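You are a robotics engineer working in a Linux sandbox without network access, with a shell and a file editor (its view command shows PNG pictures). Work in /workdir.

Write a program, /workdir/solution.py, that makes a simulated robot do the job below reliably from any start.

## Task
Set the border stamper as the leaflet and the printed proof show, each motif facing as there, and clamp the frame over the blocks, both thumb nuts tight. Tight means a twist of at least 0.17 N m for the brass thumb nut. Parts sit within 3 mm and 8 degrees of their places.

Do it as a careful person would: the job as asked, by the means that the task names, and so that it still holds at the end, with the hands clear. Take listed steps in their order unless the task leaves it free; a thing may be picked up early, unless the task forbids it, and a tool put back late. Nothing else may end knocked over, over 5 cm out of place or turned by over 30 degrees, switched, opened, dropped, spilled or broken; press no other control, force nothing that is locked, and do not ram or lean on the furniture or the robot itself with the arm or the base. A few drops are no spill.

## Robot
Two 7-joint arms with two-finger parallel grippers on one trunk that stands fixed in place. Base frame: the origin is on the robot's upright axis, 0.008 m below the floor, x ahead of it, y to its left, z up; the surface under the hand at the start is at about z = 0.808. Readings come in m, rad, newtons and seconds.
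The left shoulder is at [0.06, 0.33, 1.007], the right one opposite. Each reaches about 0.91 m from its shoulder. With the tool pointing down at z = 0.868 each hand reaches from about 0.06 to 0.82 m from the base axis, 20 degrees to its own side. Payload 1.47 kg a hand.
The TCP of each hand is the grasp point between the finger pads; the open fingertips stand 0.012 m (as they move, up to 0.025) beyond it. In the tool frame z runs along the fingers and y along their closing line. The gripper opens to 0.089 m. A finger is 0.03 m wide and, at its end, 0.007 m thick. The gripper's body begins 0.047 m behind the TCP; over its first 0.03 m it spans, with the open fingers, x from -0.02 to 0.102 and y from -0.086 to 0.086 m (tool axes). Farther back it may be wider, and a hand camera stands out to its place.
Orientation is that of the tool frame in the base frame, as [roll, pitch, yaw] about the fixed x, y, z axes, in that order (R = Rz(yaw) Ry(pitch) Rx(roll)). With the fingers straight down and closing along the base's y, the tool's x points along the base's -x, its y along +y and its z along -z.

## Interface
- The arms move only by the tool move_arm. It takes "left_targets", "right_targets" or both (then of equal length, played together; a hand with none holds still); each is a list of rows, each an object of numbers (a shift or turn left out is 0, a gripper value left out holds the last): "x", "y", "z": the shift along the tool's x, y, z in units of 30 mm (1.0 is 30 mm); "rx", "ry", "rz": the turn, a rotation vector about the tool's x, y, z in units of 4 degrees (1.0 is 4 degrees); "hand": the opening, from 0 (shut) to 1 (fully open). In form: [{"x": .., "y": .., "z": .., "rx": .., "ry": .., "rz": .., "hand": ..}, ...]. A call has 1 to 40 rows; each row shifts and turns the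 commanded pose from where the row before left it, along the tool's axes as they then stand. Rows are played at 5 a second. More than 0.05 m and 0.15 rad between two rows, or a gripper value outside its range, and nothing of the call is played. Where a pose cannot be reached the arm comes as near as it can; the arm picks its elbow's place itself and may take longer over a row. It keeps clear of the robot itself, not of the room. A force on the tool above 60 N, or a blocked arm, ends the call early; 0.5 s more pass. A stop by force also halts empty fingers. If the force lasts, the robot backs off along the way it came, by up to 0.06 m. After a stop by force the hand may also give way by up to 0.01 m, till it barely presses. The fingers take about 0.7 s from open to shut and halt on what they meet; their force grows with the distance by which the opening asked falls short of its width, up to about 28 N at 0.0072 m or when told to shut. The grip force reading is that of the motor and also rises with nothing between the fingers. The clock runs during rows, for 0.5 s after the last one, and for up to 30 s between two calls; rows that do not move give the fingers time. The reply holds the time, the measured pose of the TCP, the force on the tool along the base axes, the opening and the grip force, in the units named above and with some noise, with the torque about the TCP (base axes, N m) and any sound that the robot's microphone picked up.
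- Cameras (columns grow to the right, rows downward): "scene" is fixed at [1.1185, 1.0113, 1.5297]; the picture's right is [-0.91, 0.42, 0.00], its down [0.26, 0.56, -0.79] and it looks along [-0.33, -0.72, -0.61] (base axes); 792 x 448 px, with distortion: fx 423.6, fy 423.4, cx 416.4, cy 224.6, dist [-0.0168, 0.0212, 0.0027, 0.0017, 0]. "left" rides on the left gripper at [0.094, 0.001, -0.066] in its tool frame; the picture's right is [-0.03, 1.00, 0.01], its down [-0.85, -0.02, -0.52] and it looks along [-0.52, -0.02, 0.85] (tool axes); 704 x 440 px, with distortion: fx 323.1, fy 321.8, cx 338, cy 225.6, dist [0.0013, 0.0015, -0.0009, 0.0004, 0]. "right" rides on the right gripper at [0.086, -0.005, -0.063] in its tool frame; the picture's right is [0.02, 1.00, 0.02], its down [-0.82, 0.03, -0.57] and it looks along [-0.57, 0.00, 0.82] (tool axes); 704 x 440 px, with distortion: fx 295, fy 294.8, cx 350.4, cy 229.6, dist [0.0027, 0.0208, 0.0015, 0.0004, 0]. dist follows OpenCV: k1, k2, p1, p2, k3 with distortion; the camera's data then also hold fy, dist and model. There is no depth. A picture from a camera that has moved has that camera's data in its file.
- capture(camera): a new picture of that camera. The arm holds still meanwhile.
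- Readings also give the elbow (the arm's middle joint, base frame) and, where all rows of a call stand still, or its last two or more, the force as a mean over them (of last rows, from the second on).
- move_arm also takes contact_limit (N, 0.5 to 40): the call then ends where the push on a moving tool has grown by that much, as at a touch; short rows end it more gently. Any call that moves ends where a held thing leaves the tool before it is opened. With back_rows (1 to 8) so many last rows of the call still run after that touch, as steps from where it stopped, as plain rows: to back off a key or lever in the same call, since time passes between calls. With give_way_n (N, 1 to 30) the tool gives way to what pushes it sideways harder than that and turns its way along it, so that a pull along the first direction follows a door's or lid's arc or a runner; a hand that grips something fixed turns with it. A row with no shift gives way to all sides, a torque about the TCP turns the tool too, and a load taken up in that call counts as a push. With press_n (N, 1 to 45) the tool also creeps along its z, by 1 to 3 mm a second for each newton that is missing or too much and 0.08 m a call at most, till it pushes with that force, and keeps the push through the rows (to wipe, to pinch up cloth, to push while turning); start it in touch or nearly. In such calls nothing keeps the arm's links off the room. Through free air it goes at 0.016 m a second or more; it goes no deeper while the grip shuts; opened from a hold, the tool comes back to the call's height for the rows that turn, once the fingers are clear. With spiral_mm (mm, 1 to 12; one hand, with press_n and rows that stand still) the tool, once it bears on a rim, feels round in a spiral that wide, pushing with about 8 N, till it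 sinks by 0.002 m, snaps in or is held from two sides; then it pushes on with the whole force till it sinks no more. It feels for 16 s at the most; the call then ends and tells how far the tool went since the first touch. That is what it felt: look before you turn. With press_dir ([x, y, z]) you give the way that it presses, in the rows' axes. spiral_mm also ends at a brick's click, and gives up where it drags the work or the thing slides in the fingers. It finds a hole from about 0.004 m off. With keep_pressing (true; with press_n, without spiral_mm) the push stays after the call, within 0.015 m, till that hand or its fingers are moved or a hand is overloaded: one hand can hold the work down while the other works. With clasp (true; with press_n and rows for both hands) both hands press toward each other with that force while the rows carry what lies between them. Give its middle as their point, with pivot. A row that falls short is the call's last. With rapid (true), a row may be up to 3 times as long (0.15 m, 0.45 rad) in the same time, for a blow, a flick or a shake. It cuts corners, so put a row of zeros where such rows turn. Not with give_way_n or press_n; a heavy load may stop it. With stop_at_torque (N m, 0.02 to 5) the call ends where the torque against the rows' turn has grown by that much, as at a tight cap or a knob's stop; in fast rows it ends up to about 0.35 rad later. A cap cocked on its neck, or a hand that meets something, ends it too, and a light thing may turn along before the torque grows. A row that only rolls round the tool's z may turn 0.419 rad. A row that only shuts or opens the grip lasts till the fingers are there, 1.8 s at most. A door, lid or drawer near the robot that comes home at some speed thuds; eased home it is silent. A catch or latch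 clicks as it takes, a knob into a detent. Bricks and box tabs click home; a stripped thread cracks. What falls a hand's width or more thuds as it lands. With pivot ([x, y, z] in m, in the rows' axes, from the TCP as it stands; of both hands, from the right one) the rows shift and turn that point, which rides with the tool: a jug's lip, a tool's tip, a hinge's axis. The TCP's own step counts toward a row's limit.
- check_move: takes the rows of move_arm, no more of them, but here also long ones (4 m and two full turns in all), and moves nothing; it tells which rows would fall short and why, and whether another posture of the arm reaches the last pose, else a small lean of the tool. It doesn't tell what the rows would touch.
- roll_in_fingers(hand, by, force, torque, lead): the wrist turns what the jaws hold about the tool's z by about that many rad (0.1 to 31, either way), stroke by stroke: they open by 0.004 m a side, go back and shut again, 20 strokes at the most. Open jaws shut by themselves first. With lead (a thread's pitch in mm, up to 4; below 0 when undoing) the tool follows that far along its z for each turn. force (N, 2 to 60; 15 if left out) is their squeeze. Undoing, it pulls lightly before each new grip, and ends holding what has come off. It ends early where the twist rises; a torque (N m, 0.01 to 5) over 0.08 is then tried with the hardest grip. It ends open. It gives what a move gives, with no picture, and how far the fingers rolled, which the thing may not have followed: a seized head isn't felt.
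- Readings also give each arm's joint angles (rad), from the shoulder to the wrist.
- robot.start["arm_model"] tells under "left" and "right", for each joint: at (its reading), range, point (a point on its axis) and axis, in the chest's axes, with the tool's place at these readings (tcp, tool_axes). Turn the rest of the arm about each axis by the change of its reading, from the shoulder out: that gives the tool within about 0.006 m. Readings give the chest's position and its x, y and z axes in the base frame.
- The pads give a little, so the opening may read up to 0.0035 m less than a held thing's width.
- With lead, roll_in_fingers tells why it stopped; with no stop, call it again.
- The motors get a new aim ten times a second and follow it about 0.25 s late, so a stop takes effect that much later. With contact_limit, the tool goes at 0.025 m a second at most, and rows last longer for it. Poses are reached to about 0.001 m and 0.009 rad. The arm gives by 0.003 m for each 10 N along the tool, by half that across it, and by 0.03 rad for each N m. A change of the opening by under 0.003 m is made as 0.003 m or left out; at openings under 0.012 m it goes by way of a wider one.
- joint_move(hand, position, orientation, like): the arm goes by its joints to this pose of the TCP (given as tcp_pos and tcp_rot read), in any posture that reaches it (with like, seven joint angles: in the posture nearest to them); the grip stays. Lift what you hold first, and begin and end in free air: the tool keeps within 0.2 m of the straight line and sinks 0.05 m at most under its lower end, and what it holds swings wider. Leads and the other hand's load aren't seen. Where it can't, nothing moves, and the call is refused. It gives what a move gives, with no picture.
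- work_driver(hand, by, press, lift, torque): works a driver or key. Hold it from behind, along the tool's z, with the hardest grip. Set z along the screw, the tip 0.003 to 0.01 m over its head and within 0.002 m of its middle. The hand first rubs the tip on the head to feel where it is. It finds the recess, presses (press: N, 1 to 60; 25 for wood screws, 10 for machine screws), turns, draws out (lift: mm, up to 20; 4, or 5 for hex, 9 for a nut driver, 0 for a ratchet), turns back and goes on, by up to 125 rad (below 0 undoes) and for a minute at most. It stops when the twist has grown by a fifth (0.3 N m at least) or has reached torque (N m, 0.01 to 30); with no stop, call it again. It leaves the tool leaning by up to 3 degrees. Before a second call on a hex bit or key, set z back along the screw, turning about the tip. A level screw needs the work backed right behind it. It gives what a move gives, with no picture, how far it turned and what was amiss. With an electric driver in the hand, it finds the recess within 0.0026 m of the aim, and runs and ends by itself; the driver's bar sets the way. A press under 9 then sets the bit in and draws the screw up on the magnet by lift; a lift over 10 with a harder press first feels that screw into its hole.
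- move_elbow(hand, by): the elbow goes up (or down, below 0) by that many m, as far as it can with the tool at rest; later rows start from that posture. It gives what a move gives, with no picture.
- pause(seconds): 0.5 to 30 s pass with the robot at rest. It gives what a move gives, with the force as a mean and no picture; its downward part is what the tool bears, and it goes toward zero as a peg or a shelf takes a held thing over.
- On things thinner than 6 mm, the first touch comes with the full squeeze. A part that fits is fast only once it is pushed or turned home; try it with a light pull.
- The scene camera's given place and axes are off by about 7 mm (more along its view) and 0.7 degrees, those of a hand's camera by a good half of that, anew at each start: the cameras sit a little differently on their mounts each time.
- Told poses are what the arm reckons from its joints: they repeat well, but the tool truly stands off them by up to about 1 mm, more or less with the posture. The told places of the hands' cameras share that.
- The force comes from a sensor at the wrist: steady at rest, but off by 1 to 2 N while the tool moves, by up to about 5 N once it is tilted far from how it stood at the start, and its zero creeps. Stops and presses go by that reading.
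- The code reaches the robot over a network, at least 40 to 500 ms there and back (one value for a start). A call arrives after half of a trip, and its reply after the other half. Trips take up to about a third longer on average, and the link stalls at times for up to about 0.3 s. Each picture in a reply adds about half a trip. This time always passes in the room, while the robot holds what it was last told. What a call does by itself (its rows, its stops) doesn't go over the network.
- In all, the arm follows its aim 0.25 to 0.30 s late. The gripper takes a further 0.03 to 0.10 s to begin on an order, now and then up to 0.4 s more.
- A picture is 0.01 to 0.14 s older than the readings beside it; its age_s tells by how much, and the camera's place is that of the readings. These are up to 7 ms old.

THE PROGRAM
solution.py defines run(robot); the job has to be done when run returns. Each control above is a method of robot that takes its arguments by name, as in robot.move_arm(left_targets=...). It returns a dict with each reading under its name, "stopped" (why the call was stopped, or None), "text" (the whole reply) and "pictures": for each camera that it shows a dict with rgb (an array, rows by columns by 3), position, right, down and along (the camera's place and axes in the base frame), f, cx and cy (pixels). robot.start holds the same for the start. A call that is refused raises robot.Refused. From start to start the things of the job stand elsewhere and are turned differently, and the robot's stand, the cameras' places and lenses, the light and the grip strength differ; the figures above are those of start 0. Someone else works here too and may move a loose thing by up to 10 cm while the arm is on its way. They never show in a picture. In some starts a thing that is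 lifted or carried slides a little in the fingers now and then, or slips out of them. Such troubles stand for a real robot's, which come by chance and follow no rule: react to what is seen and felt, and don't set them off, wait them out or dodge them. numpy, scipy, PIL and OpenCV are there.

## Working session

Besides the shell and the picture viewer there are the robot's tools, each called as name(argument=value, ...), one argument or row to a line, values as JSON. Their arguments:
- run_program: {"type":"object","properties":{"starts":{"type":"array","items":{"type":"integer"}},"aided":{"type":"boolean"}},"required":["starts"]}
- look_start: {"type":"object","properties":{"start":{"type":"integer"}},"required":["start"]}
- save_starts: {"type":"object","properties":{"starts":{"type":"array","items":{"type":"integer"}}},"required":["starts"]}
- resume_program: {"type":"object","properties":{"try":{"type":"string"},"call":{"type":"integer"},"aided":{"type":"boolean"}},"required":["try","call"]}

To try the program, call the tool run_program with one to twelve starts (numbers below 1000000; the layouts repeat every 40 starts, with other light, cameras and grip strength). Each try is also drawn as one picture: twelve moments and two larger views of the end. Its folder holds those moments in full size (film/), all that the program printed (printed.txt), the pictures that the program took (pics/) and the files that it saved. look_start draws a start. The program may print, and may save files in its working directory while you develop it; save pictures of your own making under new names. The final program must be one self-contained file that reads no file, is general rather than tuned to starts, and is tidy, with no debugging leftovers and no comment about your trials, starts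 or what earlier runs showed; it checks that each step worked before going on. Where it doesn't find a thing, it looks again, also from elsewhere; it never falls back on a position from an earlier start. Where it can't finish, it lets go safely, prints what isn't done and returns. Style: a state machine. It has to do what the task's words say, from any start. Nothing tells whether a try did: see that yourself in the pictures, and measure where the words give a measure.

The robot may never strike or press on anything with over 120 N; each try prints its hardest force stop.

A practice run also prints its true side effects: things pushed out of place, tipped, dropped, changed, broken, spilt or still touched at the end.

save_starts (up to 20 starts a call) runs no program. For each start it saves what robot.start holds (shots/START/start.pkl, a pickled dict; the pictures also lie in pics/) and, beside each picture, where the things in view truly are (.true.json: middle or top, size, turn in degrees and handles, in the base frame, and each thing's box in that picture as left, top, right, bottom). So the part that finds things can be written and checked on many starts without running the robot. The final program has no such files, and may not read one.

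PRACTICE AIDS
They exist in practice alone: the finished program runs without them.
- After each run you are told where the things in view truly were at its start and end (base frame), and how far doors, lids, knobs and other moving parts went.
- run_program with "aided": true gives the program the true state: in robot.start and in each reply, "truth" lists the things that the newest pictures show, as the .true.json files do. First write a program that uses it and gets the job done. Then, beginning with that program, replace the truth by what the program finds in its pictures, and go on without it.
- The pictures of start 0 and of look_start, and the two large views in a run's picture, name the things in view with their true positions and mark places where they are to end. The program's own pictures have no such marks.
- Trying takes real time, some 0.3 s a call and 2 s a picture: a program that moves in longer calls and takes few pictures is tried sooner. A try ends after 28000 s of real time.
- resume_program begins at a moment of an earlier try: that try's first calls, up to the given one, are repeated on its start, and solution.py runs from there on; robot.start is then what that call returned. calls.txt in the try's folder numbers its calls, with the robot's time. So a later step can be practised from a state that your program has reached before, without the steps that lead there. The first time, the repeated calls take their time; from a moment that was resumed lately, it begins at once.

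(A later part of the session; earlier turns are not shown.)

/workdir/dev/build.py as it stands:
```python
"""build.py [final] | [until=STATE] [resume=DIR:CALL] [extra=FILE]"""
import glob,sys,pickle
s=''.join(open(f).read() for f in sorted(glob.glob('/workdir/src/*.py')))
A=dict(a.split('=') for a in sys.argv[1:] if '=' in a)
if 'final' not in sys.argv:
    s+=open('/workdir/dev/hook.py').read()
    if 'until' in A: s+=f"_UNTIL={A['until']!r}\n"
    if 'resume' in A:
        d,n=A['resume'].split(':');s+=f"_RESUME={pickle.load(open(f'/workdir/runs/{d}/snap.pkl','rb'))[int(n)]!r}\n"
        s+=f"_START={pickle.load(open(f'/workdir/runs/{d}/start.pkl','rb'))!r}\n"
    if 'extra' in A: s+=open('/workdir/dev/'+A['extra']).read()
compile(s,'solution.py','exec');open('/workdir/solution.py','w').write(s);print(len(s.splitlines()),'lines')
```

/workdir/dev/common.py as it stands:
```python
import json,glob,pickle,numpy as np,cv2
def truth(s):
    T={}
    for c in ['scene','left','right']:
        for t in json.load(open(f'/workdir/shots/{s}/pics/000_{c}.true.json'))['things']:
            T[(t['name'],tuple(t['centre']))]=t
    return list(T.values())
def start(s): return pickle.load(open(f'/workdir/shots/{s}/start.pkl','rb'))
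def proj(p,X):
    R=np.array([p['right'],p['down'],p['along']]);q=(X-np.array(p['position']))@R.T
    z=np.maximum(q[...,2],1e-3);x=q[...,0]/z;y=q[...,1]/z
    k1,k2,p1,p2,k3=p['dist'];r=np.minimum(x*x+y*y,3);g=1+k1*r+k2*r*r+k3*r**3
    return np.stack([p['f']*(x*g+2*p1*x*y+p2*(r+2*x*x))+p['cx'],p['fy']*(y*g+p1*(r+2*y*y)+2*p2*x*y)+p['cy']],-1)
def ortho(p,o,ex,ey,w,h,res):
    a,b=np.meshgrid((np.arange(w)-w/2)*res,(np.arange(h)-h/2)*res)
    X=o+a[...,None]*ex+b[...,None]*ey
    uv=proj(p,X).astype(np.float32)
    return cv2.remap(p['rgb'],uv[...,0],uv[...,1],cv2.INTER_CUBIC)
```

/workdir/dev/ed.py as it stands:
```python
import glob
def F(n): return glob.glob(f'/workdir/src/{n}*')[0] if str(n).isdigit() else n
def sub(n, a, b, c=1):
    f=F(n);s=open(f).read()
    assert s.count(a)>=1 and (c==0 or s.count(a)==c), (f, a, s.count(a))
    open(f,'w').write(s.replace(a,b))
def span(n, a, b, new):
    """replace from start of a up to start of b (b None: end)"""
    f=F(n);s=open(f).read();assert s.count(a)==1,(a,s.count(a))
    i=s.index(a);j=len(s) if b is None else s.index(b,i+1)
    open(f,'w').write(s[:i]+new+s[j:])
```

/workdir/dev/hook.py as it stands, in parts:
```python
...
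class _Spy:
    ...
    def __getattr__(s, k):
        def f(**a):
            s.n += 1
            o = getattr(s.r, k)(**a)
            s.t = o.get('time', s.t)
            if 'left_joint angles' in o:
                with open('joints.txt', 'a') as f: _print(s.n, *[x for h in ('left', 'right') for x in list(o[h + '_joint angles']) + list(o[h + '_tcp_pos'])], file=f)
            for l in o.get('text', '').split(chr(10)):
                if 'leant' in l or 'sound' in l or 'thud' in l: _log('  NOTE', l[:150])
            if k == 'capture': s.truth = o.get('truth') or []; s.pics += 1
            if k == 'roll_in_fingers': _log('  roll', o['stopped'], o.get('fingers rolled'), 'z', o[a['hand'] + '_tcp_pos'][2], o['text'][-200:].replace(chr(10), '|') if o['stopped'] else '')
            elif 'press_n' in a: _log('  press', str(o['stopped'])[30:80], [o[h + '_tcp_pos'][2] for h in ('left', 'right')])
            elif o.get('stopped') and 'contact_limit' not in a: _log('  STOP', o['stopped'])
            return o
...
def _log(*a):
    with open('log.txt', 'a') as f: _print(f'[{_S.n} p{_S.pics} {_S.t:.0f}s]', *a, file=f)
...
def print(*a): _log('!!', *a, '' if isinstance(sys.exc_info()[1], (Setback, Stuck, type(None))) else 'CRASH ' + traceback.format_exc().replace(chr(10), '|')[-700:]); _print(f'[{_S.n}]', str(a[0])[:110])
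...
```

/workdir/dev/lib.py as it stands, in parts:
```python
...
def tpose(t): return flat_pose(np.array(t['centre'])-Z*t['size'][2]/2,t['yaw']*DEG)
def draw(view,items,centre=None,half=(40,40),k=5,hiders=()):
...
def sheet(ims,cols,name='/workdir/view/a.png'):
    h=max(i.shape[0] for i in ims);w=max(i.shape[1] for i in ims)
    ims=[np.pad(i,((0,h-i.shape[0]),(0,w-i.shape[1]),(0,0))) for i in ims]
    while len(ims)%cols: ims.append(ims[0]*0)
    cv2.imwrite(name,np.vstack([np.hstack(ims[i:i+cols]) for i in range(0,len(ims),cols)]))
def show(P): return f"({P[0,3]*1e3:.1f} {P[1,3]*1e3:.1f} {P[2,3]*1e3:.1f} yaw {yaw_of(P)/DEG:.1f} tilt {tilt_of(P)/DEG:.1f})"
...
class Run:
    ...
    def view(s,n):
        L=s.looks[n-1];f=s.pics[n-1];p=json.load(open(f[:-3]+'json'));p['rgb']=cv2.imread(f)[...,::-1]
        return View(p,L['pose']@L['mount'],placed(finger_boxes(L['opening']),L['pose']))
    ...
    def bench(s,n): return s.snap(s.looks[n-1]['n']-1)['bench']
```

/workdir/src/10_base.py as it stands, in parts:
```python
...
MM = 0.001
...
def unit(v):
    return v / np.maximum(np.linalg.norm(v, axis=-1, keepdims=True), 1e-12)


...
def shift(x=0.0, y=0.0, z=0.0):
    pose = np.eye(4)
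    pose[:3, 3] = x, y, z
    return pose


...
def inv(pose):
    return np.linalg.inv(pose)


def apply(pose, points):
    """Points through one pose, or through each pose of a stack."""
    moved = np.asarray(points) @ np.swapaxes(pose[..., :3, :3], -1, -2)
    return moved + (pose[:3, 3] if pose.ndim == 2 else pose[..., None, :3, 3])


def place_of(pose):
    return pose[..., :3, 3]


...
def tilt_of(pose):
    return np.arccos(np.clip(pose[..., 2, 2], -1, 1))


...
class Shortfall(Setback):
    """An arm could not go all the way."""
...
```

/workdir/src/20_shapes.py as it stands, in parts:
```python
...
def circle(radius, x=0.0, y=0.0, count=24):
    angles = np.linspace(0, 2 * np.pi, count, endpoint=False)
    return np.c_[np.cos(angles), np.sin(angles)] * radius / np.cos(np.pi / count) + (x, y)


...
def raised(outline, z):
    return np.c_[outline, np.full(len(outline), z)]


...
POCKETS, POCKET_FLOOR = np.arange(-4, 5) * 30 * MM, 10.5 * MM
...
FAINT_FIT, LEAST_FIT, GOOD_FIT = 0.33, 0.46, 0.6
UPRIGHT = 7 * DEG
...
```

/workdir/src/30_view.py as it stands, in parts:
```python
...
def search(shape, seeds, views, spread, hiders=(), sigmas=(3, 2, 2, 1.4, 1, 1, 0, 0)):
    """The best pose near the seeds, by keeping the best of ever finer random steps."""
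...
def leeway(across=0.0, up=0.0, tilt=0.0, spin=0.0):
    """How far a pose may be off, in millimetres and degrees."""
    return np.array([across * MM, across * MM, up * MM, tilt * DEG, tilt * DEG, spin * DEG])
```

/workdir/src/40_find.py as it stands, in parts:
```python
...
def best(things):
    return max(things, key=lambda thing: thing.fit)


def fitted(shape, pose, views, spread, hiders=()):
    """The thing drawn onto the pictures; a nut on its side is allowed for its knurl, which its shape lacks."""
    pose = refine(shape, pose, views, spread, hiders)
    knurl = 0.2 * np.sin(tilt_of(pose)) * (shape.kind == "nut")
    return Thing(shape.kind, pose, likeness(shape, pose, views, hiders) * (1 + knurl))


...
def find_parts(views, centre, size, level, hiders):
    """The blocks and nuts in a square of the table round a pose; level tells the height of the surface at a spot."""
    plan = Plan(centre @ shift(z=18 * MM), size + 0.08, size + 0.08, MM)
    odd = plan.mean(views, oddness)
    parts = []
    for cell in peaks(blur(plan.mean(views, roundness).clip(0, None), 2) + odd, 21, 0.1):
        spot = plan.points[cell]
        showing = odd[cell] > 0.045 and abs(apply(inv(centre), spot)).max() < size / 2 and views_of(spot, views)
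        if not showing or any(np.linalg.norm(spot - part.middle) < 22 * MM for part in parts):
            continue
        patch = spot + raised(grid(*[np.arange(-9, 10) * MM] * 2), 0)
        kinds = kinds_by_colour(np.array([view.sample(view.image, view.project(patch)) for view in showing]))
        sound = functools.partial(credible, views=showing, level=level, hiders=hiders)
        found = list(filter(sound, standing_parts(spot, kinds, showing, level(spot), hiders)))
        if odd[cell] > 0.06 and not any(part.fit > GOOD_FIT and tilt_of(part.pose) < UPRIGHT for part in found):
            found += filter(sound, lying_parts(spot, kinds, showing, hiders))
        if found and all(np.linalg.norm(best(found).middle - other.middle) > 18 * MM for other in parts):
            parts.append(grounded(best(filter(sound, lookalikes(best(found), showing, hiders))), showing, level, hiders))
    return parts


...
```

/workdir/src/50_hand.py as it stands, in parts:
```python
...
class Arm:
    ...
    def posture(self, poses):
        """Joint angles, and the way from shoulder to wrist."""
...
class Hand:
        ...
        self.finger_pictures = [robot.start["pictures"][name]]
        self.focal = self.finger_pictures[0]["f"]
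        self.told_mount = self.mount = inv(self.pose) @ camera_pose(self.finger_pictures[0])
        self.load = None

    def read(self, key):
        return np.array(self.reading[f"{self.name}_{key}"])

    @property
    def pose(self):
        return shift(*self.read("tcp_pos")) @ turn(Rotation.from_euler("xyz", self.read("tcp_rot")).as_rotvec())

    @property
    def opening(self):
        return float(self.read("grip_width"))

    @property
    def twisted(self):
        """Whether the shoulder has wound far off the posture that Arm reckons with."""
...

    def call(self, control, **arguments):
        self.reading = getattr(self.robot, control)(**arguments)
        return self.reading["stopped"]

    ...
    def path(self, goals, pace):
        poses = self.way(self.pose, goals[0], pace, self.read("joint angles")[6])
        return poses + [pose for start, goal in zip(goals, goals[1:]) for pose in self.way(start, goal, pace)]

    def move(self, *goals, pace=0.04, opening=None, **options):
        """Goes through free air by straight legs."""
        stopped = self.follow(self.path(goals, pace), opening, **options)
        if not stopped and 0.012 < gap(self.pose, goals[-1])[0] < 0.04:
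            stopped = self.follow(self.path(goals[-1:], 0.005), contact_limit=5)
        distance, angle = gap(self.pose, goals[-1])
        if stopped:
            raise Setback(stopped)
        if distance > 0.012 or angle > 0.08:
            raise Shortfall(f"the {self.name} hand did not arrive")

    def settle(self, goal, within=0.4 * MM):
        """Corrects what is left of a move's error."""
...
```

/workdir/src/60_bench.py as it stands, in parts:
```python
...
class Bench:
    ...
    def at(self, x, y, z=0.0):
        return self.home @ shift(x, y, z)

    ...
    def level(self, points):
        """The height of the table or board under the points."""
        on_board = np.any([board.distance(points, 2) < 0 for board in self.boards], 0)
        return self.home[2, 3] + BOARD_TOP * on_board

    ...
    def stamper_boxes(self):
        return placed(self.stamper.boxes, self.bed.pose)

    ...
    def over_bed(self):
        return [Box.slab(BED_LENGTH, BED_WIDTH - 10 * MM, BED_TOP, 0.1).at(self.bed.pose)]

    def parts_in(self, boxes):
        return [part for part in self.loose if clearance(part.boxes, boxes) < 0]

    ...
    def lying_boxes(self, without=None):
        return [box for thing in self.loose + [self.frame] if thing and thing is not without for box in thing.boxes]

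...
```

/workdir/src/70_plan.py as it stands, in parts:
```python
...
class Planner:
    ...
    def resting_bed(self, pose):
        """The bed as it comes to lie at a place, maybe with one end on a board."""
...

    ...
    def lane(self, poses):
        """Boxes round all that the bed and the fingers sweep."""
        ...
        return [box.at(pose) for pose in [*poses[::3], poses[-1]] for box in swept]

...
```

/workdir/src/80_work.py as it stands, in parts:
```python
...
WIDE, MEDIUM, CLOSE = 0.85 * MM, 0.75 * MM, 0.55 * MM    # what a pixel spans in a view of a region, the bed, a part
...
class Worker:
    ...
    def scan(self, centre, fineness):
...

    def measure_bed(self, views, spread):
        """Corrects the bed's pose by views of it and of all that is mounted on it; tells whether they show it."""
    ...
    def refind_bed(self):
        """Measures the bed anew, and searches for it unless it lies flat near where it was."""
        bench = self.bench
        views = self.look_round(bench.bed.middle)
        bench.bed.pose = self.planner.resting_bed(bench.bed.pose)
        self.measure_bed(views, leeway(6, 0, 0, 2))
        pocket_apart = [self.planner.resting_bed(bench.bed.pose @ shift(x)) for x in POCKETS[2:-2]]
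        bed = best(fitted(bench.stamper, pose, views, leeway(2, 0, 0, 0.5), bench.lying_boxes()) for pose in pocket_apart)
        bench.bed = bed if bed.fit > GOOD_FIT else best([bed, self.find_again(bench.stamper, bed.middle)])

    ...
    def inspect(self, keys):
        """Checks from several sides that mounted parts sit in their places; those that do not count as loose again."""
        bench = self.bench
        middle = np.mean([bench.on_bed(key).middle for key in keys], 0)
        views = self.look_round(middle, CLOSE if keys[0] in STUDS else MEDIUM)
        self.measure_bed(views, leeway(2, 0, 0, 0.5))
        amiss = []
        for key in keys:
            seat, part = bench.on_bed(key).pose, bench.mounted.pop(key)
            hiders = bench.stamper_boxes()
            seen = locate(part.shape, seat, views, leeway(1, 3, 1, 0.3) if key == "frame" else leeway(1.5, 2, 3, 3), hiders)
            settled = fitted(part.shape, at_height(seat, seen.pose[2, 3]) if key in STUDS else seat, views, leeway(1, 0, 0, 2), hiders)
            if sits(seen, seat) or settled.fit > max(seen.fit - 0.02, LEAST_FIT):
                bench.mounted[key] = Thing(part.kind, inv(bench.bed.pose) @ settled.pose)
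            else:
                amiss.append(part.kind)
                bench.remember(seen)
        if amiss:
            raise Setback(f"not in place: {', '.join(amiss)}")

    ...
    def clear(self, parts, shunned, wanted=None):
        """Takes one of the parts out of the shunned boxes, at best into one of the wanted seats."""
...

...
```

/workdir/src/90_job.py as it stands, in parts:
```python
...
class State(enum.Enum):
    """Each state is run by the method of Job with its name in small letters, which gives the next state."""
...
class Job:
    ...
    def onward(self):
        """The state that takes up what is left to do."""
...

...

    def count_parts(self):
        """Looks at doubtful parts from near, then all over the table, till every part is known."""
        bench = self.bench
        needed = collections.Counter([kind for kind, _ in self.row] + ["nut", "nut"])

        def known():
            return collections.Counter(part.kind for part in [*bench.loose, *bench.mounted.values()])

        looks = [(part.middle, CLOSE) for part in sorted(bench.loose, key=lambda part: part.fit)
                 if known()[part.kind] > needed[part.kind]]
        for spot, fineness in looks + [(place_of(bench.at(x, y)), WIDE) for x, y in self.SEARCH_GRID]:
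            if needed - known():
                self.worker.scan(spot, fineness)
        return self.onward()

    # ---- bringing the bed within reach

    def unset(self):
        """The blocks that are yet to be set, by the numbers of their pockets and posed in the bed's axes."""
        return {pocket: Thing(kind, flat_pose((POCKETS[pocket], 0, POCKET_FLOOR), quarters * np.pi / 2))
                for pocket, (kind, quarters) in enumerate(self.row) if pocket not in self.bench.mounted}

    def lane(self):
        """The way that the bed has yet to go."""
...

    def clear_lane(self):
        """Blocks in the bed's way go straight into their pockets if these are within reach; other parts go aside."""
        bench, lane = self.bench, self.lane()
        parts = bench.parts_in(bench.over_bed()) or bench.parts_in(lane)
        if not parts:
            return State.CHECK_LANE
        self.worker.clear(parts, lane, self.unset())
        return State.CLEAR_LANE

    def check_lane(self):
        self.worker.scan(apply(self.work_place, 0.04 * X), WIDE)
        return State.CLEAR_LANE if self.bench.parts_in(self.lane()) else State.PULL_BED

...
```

```bash
cd /workdir; grep -a "parts" runs/038_start12/log.txt | sed -E 's/(leaf|flower|heart|diamond)\([^)]*\)[0-9.]+ ?//g' | cut -c1-170; dev/lg 041_start18 157 180 250 | grep parts; cd dev; cat > t.py <<'EOF'
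from lib import *
ims=[]
for d,n,c,k in (('041_start18',33,(.345,.02,.015),3),('041_start15',24,(.439,.003,.015),3),('038_start12',79,None,.66),('038_start2',62,None,.66),('041_start16',57,(.263,-.151,.015),2),('041_start16',58,(.263,-.151,.015),2),('041_start16',59,(.263,-.151,.015),2),('041_start24',29,None,.66)):
    r=Run(d);b=r.bench(n);ims.append(draw(r.view(n),[],None if c is None else apply(b.home,c),half=(int(232/k),int(145/k)),k=k))
sheet(ims,4)
for d,n in (('038_start12',79),('038_start2',62)):
    r=Run(d);b=r.bench(n);print([show(inv(b.home)@p.pose) for p in b.loose if p.kind=='leaf'],[(show(inv(b.home)@tpose(t)),t['tilt']) for t in r.looks[n-1]['truth'] if 'leaf b' in t['name']],show(inv(b.home)@r.looks[n-1]['pose']))
EOF
timeout 100 python t.py
```

```text
[50 p16 112s]   parts nut(496.6 -23.0 0.0 y108.6 t0.0)0.92 nut(204.9 35.2 6.5 y-88.6 t50.4)0.78
[134 p29 311s]   parts nut(205.1 35.1 7.3 y-89.4 t52.1)0.84 nut(546.7 -102.0 0.0 y-29.9 t0.0)1.00
[163 p36 360s]   parts nut(331.9 -55.3 22.6 y33.1 t179.5)0.83 nut(546.7 -102.0 0.0 y-29.9 t0.0)1.00
[172 p39 377s]   parts nut(331.9 -55.0 22.6 y-3.1 t179.5)0.85 nut(546.7 -102.0 0.0 y-29.9 t0.0)1.00
[194 p43 429s]   parts nut(188.2 -57.1 19.7 y-1.7 t114.3)0.53 nut(546.7 -102.0 0.0 y-29.9 t0.0)1.00 nut(539.6 23.5 18.7 y-179.2 t104.9)1.00
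[203 p46 455s]   parts nut(546.7 -102.0 0.0 y-29.9 t0.0)1.00 nut(539.6 23.5 18.7 y-179.2 t104.9)1.00
[224 p52 485s]   parts nut(546.7 -102.0 0.0 y-29.9 t0.0)1.00 nut(539.6 23.5 18.7 y-179.2 t104.9)1.00
[233 p55 517s]   parts nut(187.8 -56.0 19.3 y-1.9 t113.5)0.50 nut(546.7 -102.0 0.0 y-29.9 t0.0)1.00 nut(539.6 23.5 18.7 y-179.2 t104.9)1.00
[242 p58 545s]   parts nut(546.7 -102.0 0.0 y-29.9 t0.0)1.00 nut(539.6 23.5 18.7 y-179.2 t104.9)1.00
[263 p64 576s]   parts nut(546.7 -102.0 0.0 y-29.9 t0.0)1.00 nut(539.6 23.5 18.7 y-179.2 t104.9)1.00
[272 p67 606s]   parts nut(546.7 -102.0 0.0 y-29.9 t0.0)1.00 nut(539.6 23.5 18.7 y-179.2 t104.9)1.00
[359 p85 835s]   parts nut(546.7 -102.0 0.0 y-29.9 t0.0)1.00 nut(539.6 23.5 18.7 y-179.2 t104.9)1.00
[517 p115 1387s]   parts nut(523.8 23.8 0.0 y-68.4 t0.0)0.90
[177 p39] parts nut(494.5 -1.4 0.0 y-149.5 t0.0)0.91 flower(409.2 41.7 0.0 y-11.0 t0.0)0.74 nut(300.8 -142.1 8.0 y-117.9 t0.0)0.92 leaf(346.1 -137.6 8.0 y100.6 t0.0)0.73 leaf(248.3 -169.1 8.0 y12.0 t0.0)0.72 leaf(407.0 -200.6 0.0 y142.7 t0.0)0.74
['(212.5 -190.3 0.0 yaw -172.8 tilt 0.0)', '(489.8 -168.9 0.0 yaw 179.9 tilt 0.0)'] [('(489.9 -167.6 1.0 yaw 179.4 tilt 0.0)', 0), ('(368.5 -63.4 16.0 yaw 166.4 tilt 0.0)', 0), ('(240.7 -178.6 1.0 yaw -175.6 tilt 0.0)', 0), ('(193.3 -19.4 16.0 yaw 166.4 tilt 0.0)', 0)] (213.0 -189.1 89.2 yaw 7.1 tilt 179.6)
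['(299.8 -64.8 8.0 yaw 120.1 tilt 0.0)'] [('(413.3 15.8 17.1 yaw 3.1 tilt 0.0)', 0), ('(353.3 11.6 17.1 yaw -176.9 tilt 0.0)', 0), ('(174.3 1.2 17.1 yaw -176.9 tilt 0.0)', 0), ('(252.5 -51.6 9.1 yaw 119.1 tilt 0.0)', 0)] (302.7 -68.4 99.0 yaw 119.9 tilt 165.0)
```

View /workdir/view/a.png

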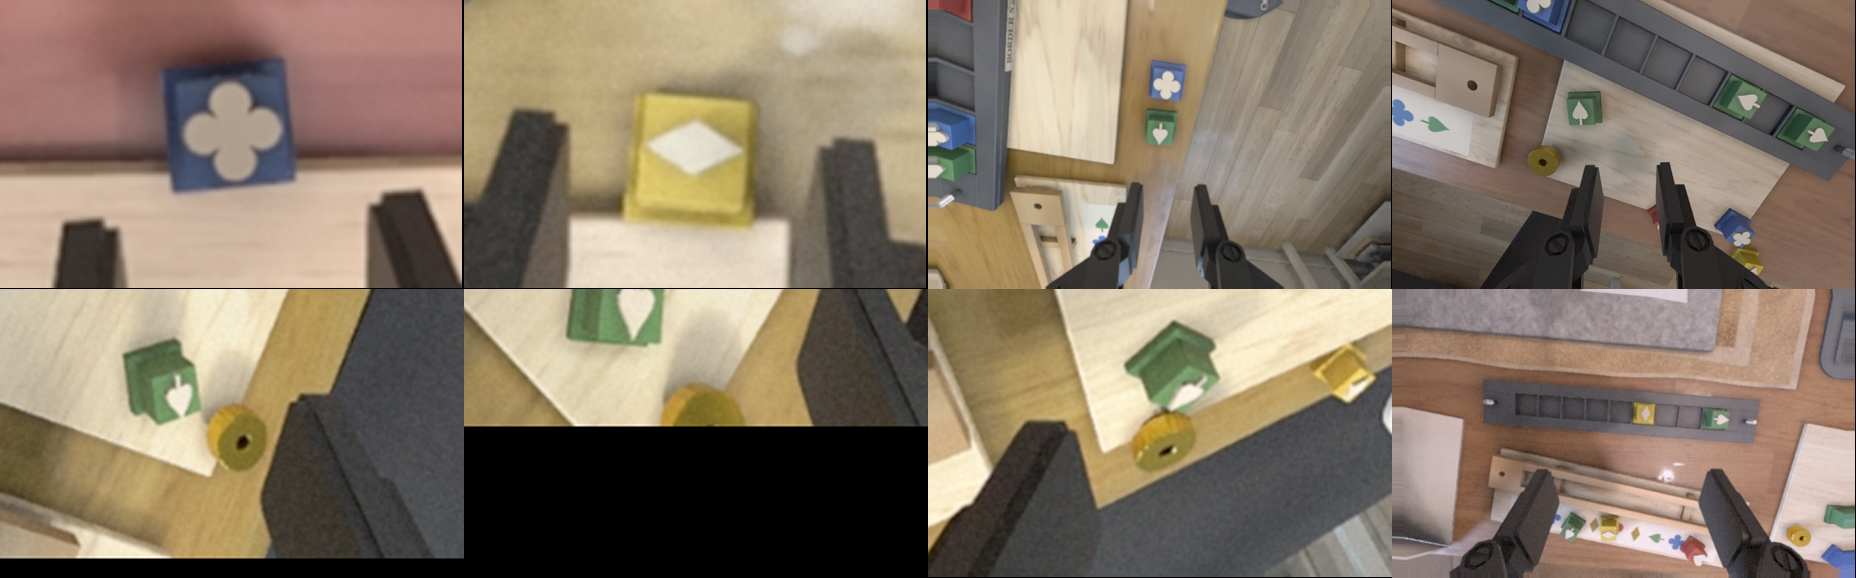

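```bash
cd /workdir && cat > /tmp/e.py <<'EOF'
import sys; sys.path.insert(0,'/workdir/dev')
from ed import *
sub(50,'''            raise Shortfall(f"the {self.name} hand did not arrive")
''','''            raise Shortfall(f"the {self.name} hand did not arrive")
        self.raise_elbow()
''')
sub(50,'''    def call(self, control''','''    def raise_elbow(self):
        """Left to itself, the elbow sags sideways from move to move, till the forearm meets tall things."""
        side = unit(np.cross(Z, self.arm.posture(self.pose)[1]))
        if abs((self.read("elbow") - self.arm.shoulder) @ side) > 0.06:
            with contextlib.suppress(self.robot.Refused):
                self.call("move_elbow", hand=self.name, by=0.2)

    def call(self, control''')
sub(80,'''        self.measure_bed(views, leeway(6, 0, 0, 2))
        pocket_apart = [self.planner.resting_bed(bench.bed.pose @ shift(x)) for x in POCKETS[2:-2]]
        bed = best(fitted(bench.stamper, pose, views, leeway(2, 0, 0, 0.5), bench.lying_boxes()) for pose in pocket_apart)
''','''        self.measure_bed(views, leeway(6, 0, 0, 2))
        pocket_apart = [self.planner.resting_bed(bench.bed.pose @ shift(x)) for x in POCKETS[2:-2]]
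        bed = best(fitted(bench.stamper, pose, views, BED_PLAY, bench.lying_boxes()) for pose in pocket_apart)
''')
sub(80,'''        self.measure_bed(views, leeway(2, 0, 0, 0.5))
''','''        self.measure_bed(views, BED_PLAY)
''')
sub(80,"PECKS =","BED_PLAY = leeway(2, 1, 0.4, 0.5) * (1, 1, 1, 0, 1, 1)    # it may lie pitched, with its feet on a board\nPECKS =")
sub(40,'''        if odd[cell] > 0.06 and not any(part.fit > GOOD_FIT and tilt_of(part.pose) < UPRIGHT for part in found):
''','''        upright = any(part.fit > GOOD_FIT and tilt_of(part.pose) < UPRIGHT for part in found)
        at_a_step = np.ptp(level(spot + raised(circle(22 * MM), 0))) > 0
        if odd[cell] > 0.06 and (at_a_step or not upright):
''')
span(90,"    def count_parts(self):","    # ---- bringing",'''    def wanted(self):
        return collections.Counter([kind for kind, _ in self.row] + ["nut", "nut"])

    def count_parts(self):
        """Looks at doubtful parts from near, then all over the table, till every part is known."""
        bench = self.bench
        surplus = bench.stock() - self.wanted()
        looks = [(part.middle, CLOSE) for part in sorted(bench.loose, key=lambda part: part.fit) if part.kind in surplus]
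        for spot, fineness in looks + [(place_of(bench.at(x, y)), WIDE) for x, y in self.SEARCH_GRID]:
            if self.wanted() - bench.stock():
                self.worker.scan(spot, fineness)
        return self.onward()

''')
sub(90,'''        bench, lane = self.bench, self.lane()
        parts = bench.parts_in(bench.over_bed()) or bench.parts_in(lane)
        if not parts:
            return State.CHECK_LANE
        self.worker.clear(parts, lane, self.unset())
''','''        parts = self.in_the_way()
        if not parts:
            return State.CHECK_LANE
        self.worker.clear(parts, self.lane(), self.unset())
''')
sub(90,"if self.bench.parts_in(self.lane()) else","if self.in_the_way() else")
sub(90,'''    def clear_lane(self):
''','''    def in_the_way(self):
        self.bench.weed(self.wanted())
        return self.bench.parts_in(self.bench.over_bed()) or self.bench.parts_in(self.lane())

    def clear_lane(self):
''')
sub(60,'''    @property
    def stamper(self):
''','''    def stock(self, least_fit=0.0):
        """How many parts of each kind are known, loose or mounted."""
        return collections.Counter(part.kind for part in [*self.loose, *self.mounted.values()] if part.fit >= least_fit)

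    def weed(self, wanted):
        """Forgets doubtful sightings of those kinds of which all that are wanted are known for sure."""
        lacking = wanted - self.stock(GOOD_FIT)
        self.loose = [part for part in self.loose if part.fit >= GOOD_FIT or part.kind in lacking]

    @property
    def stamper(self):
''')
sub('/workdir/dev/hook.py',"            if k == 'capture':","            if k == 'move_elbow': _log('  elbow', a['hand'], o[a['hand'] + '_elbow'], o['stopped'])\n            if k == 'capture':")
EOF
python /tmp/e.py && python dev/build.py; cd dev; cat > t.py <<'EOF'
from lib import *
r=Run('041_start15');b=r.bench(23);V=[r.view(n) for n in (21,22,23)]
t=time.time();print([(p.kind,show(inv(b.home)@p.pose),round(p.fit,2)) for p in find_parts(V,b.at(.44,0),.08,b.level,b.stamper_boxes())],time.time()-t)
import re
for d in sorted(glob.glob('/workdir/runs/041*')+glob.glob('/workdir/runs/038*')):
    log=open(d+'/log.txt').read();r=Run(d.split('/')[-1]);out=[]
    m=re.search(r'p(\d+) \d+s\] SET_BLOCK',log)
    if not m: continue
    n=int(m[1]);b=r.bench(n+1);V=[r.view(k) for k in (n-2,n-1,n)];f=fitted(b.stamper,b.bed.pose,V,BED_PLAY,b.lying_boxes())
    t=[t for t in r.looks[n-1]['truth'] if t['name']=='stamper bed'][0]
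    e=lambda P:(apply(P,Z*.0175)-t['centre'])*1e3
    print(d[-11:],e(b.bed.pose).round(1),round(b.bed.pose[2,0]*350,1),round(b.bed.fit,2),'->',e(f.pose).round(1),round(f.pose[2,0]*350,1),round(f.fit,2),t['tilt'])
EOF
timeout 300 python t.py
```

```text
2300 lines
[('diamond', '(438.5 -3.6 5.3 yaw -97.8 tilt 18.1)', np.float64(0.8))] 8.816843032836914
038_start12 [ 0.   1.2 -1. ] 0.0 0.77 -> [ 0.2  1.2 -0.6] 2.5 0.78 0
/038_start2 [ 0.3  1.1 -0.1] -0.0 0.72 -> [0.3 1.  0.8] -0.7 0.73 0
/038_start5 [0.4 1.3 0.3] -0.0 0.76 -> [ 0.3  1.3 -0.2] 0.0 0.77 0
041_start15 [ 1.3 -0.1 -0.8] 0.0 0.72 -> [ 1.5 -0.  -0.4] 1.5 0.72 1
041_start16 [-0.1  1.9 -0.7] 0.0 0.71 -> [-0.   2.  -0.4] -0.2 0.71 0
041_start18 [-0.9  1.9  0.7] -0.0 0.71 -> [-1.   1.9  0.3] -0.1 0.71 0
041_start24 [ 0.8 -0.1 -0.3] -0.0 0.72 -> [ 0.7 -0.1 -0.1] -0.1 0.72 0
/041_start6 [ 0.3  0.7 -2. ] 0.0 0.65 -> [0.5 1.1 0. ] 2.7 0.72 1
/041_start9 [ 0.2  1.5 -0.2] -0.0 0.74 -> [ 0.1  1.4 -0.9] -0.6 0.76 0
```

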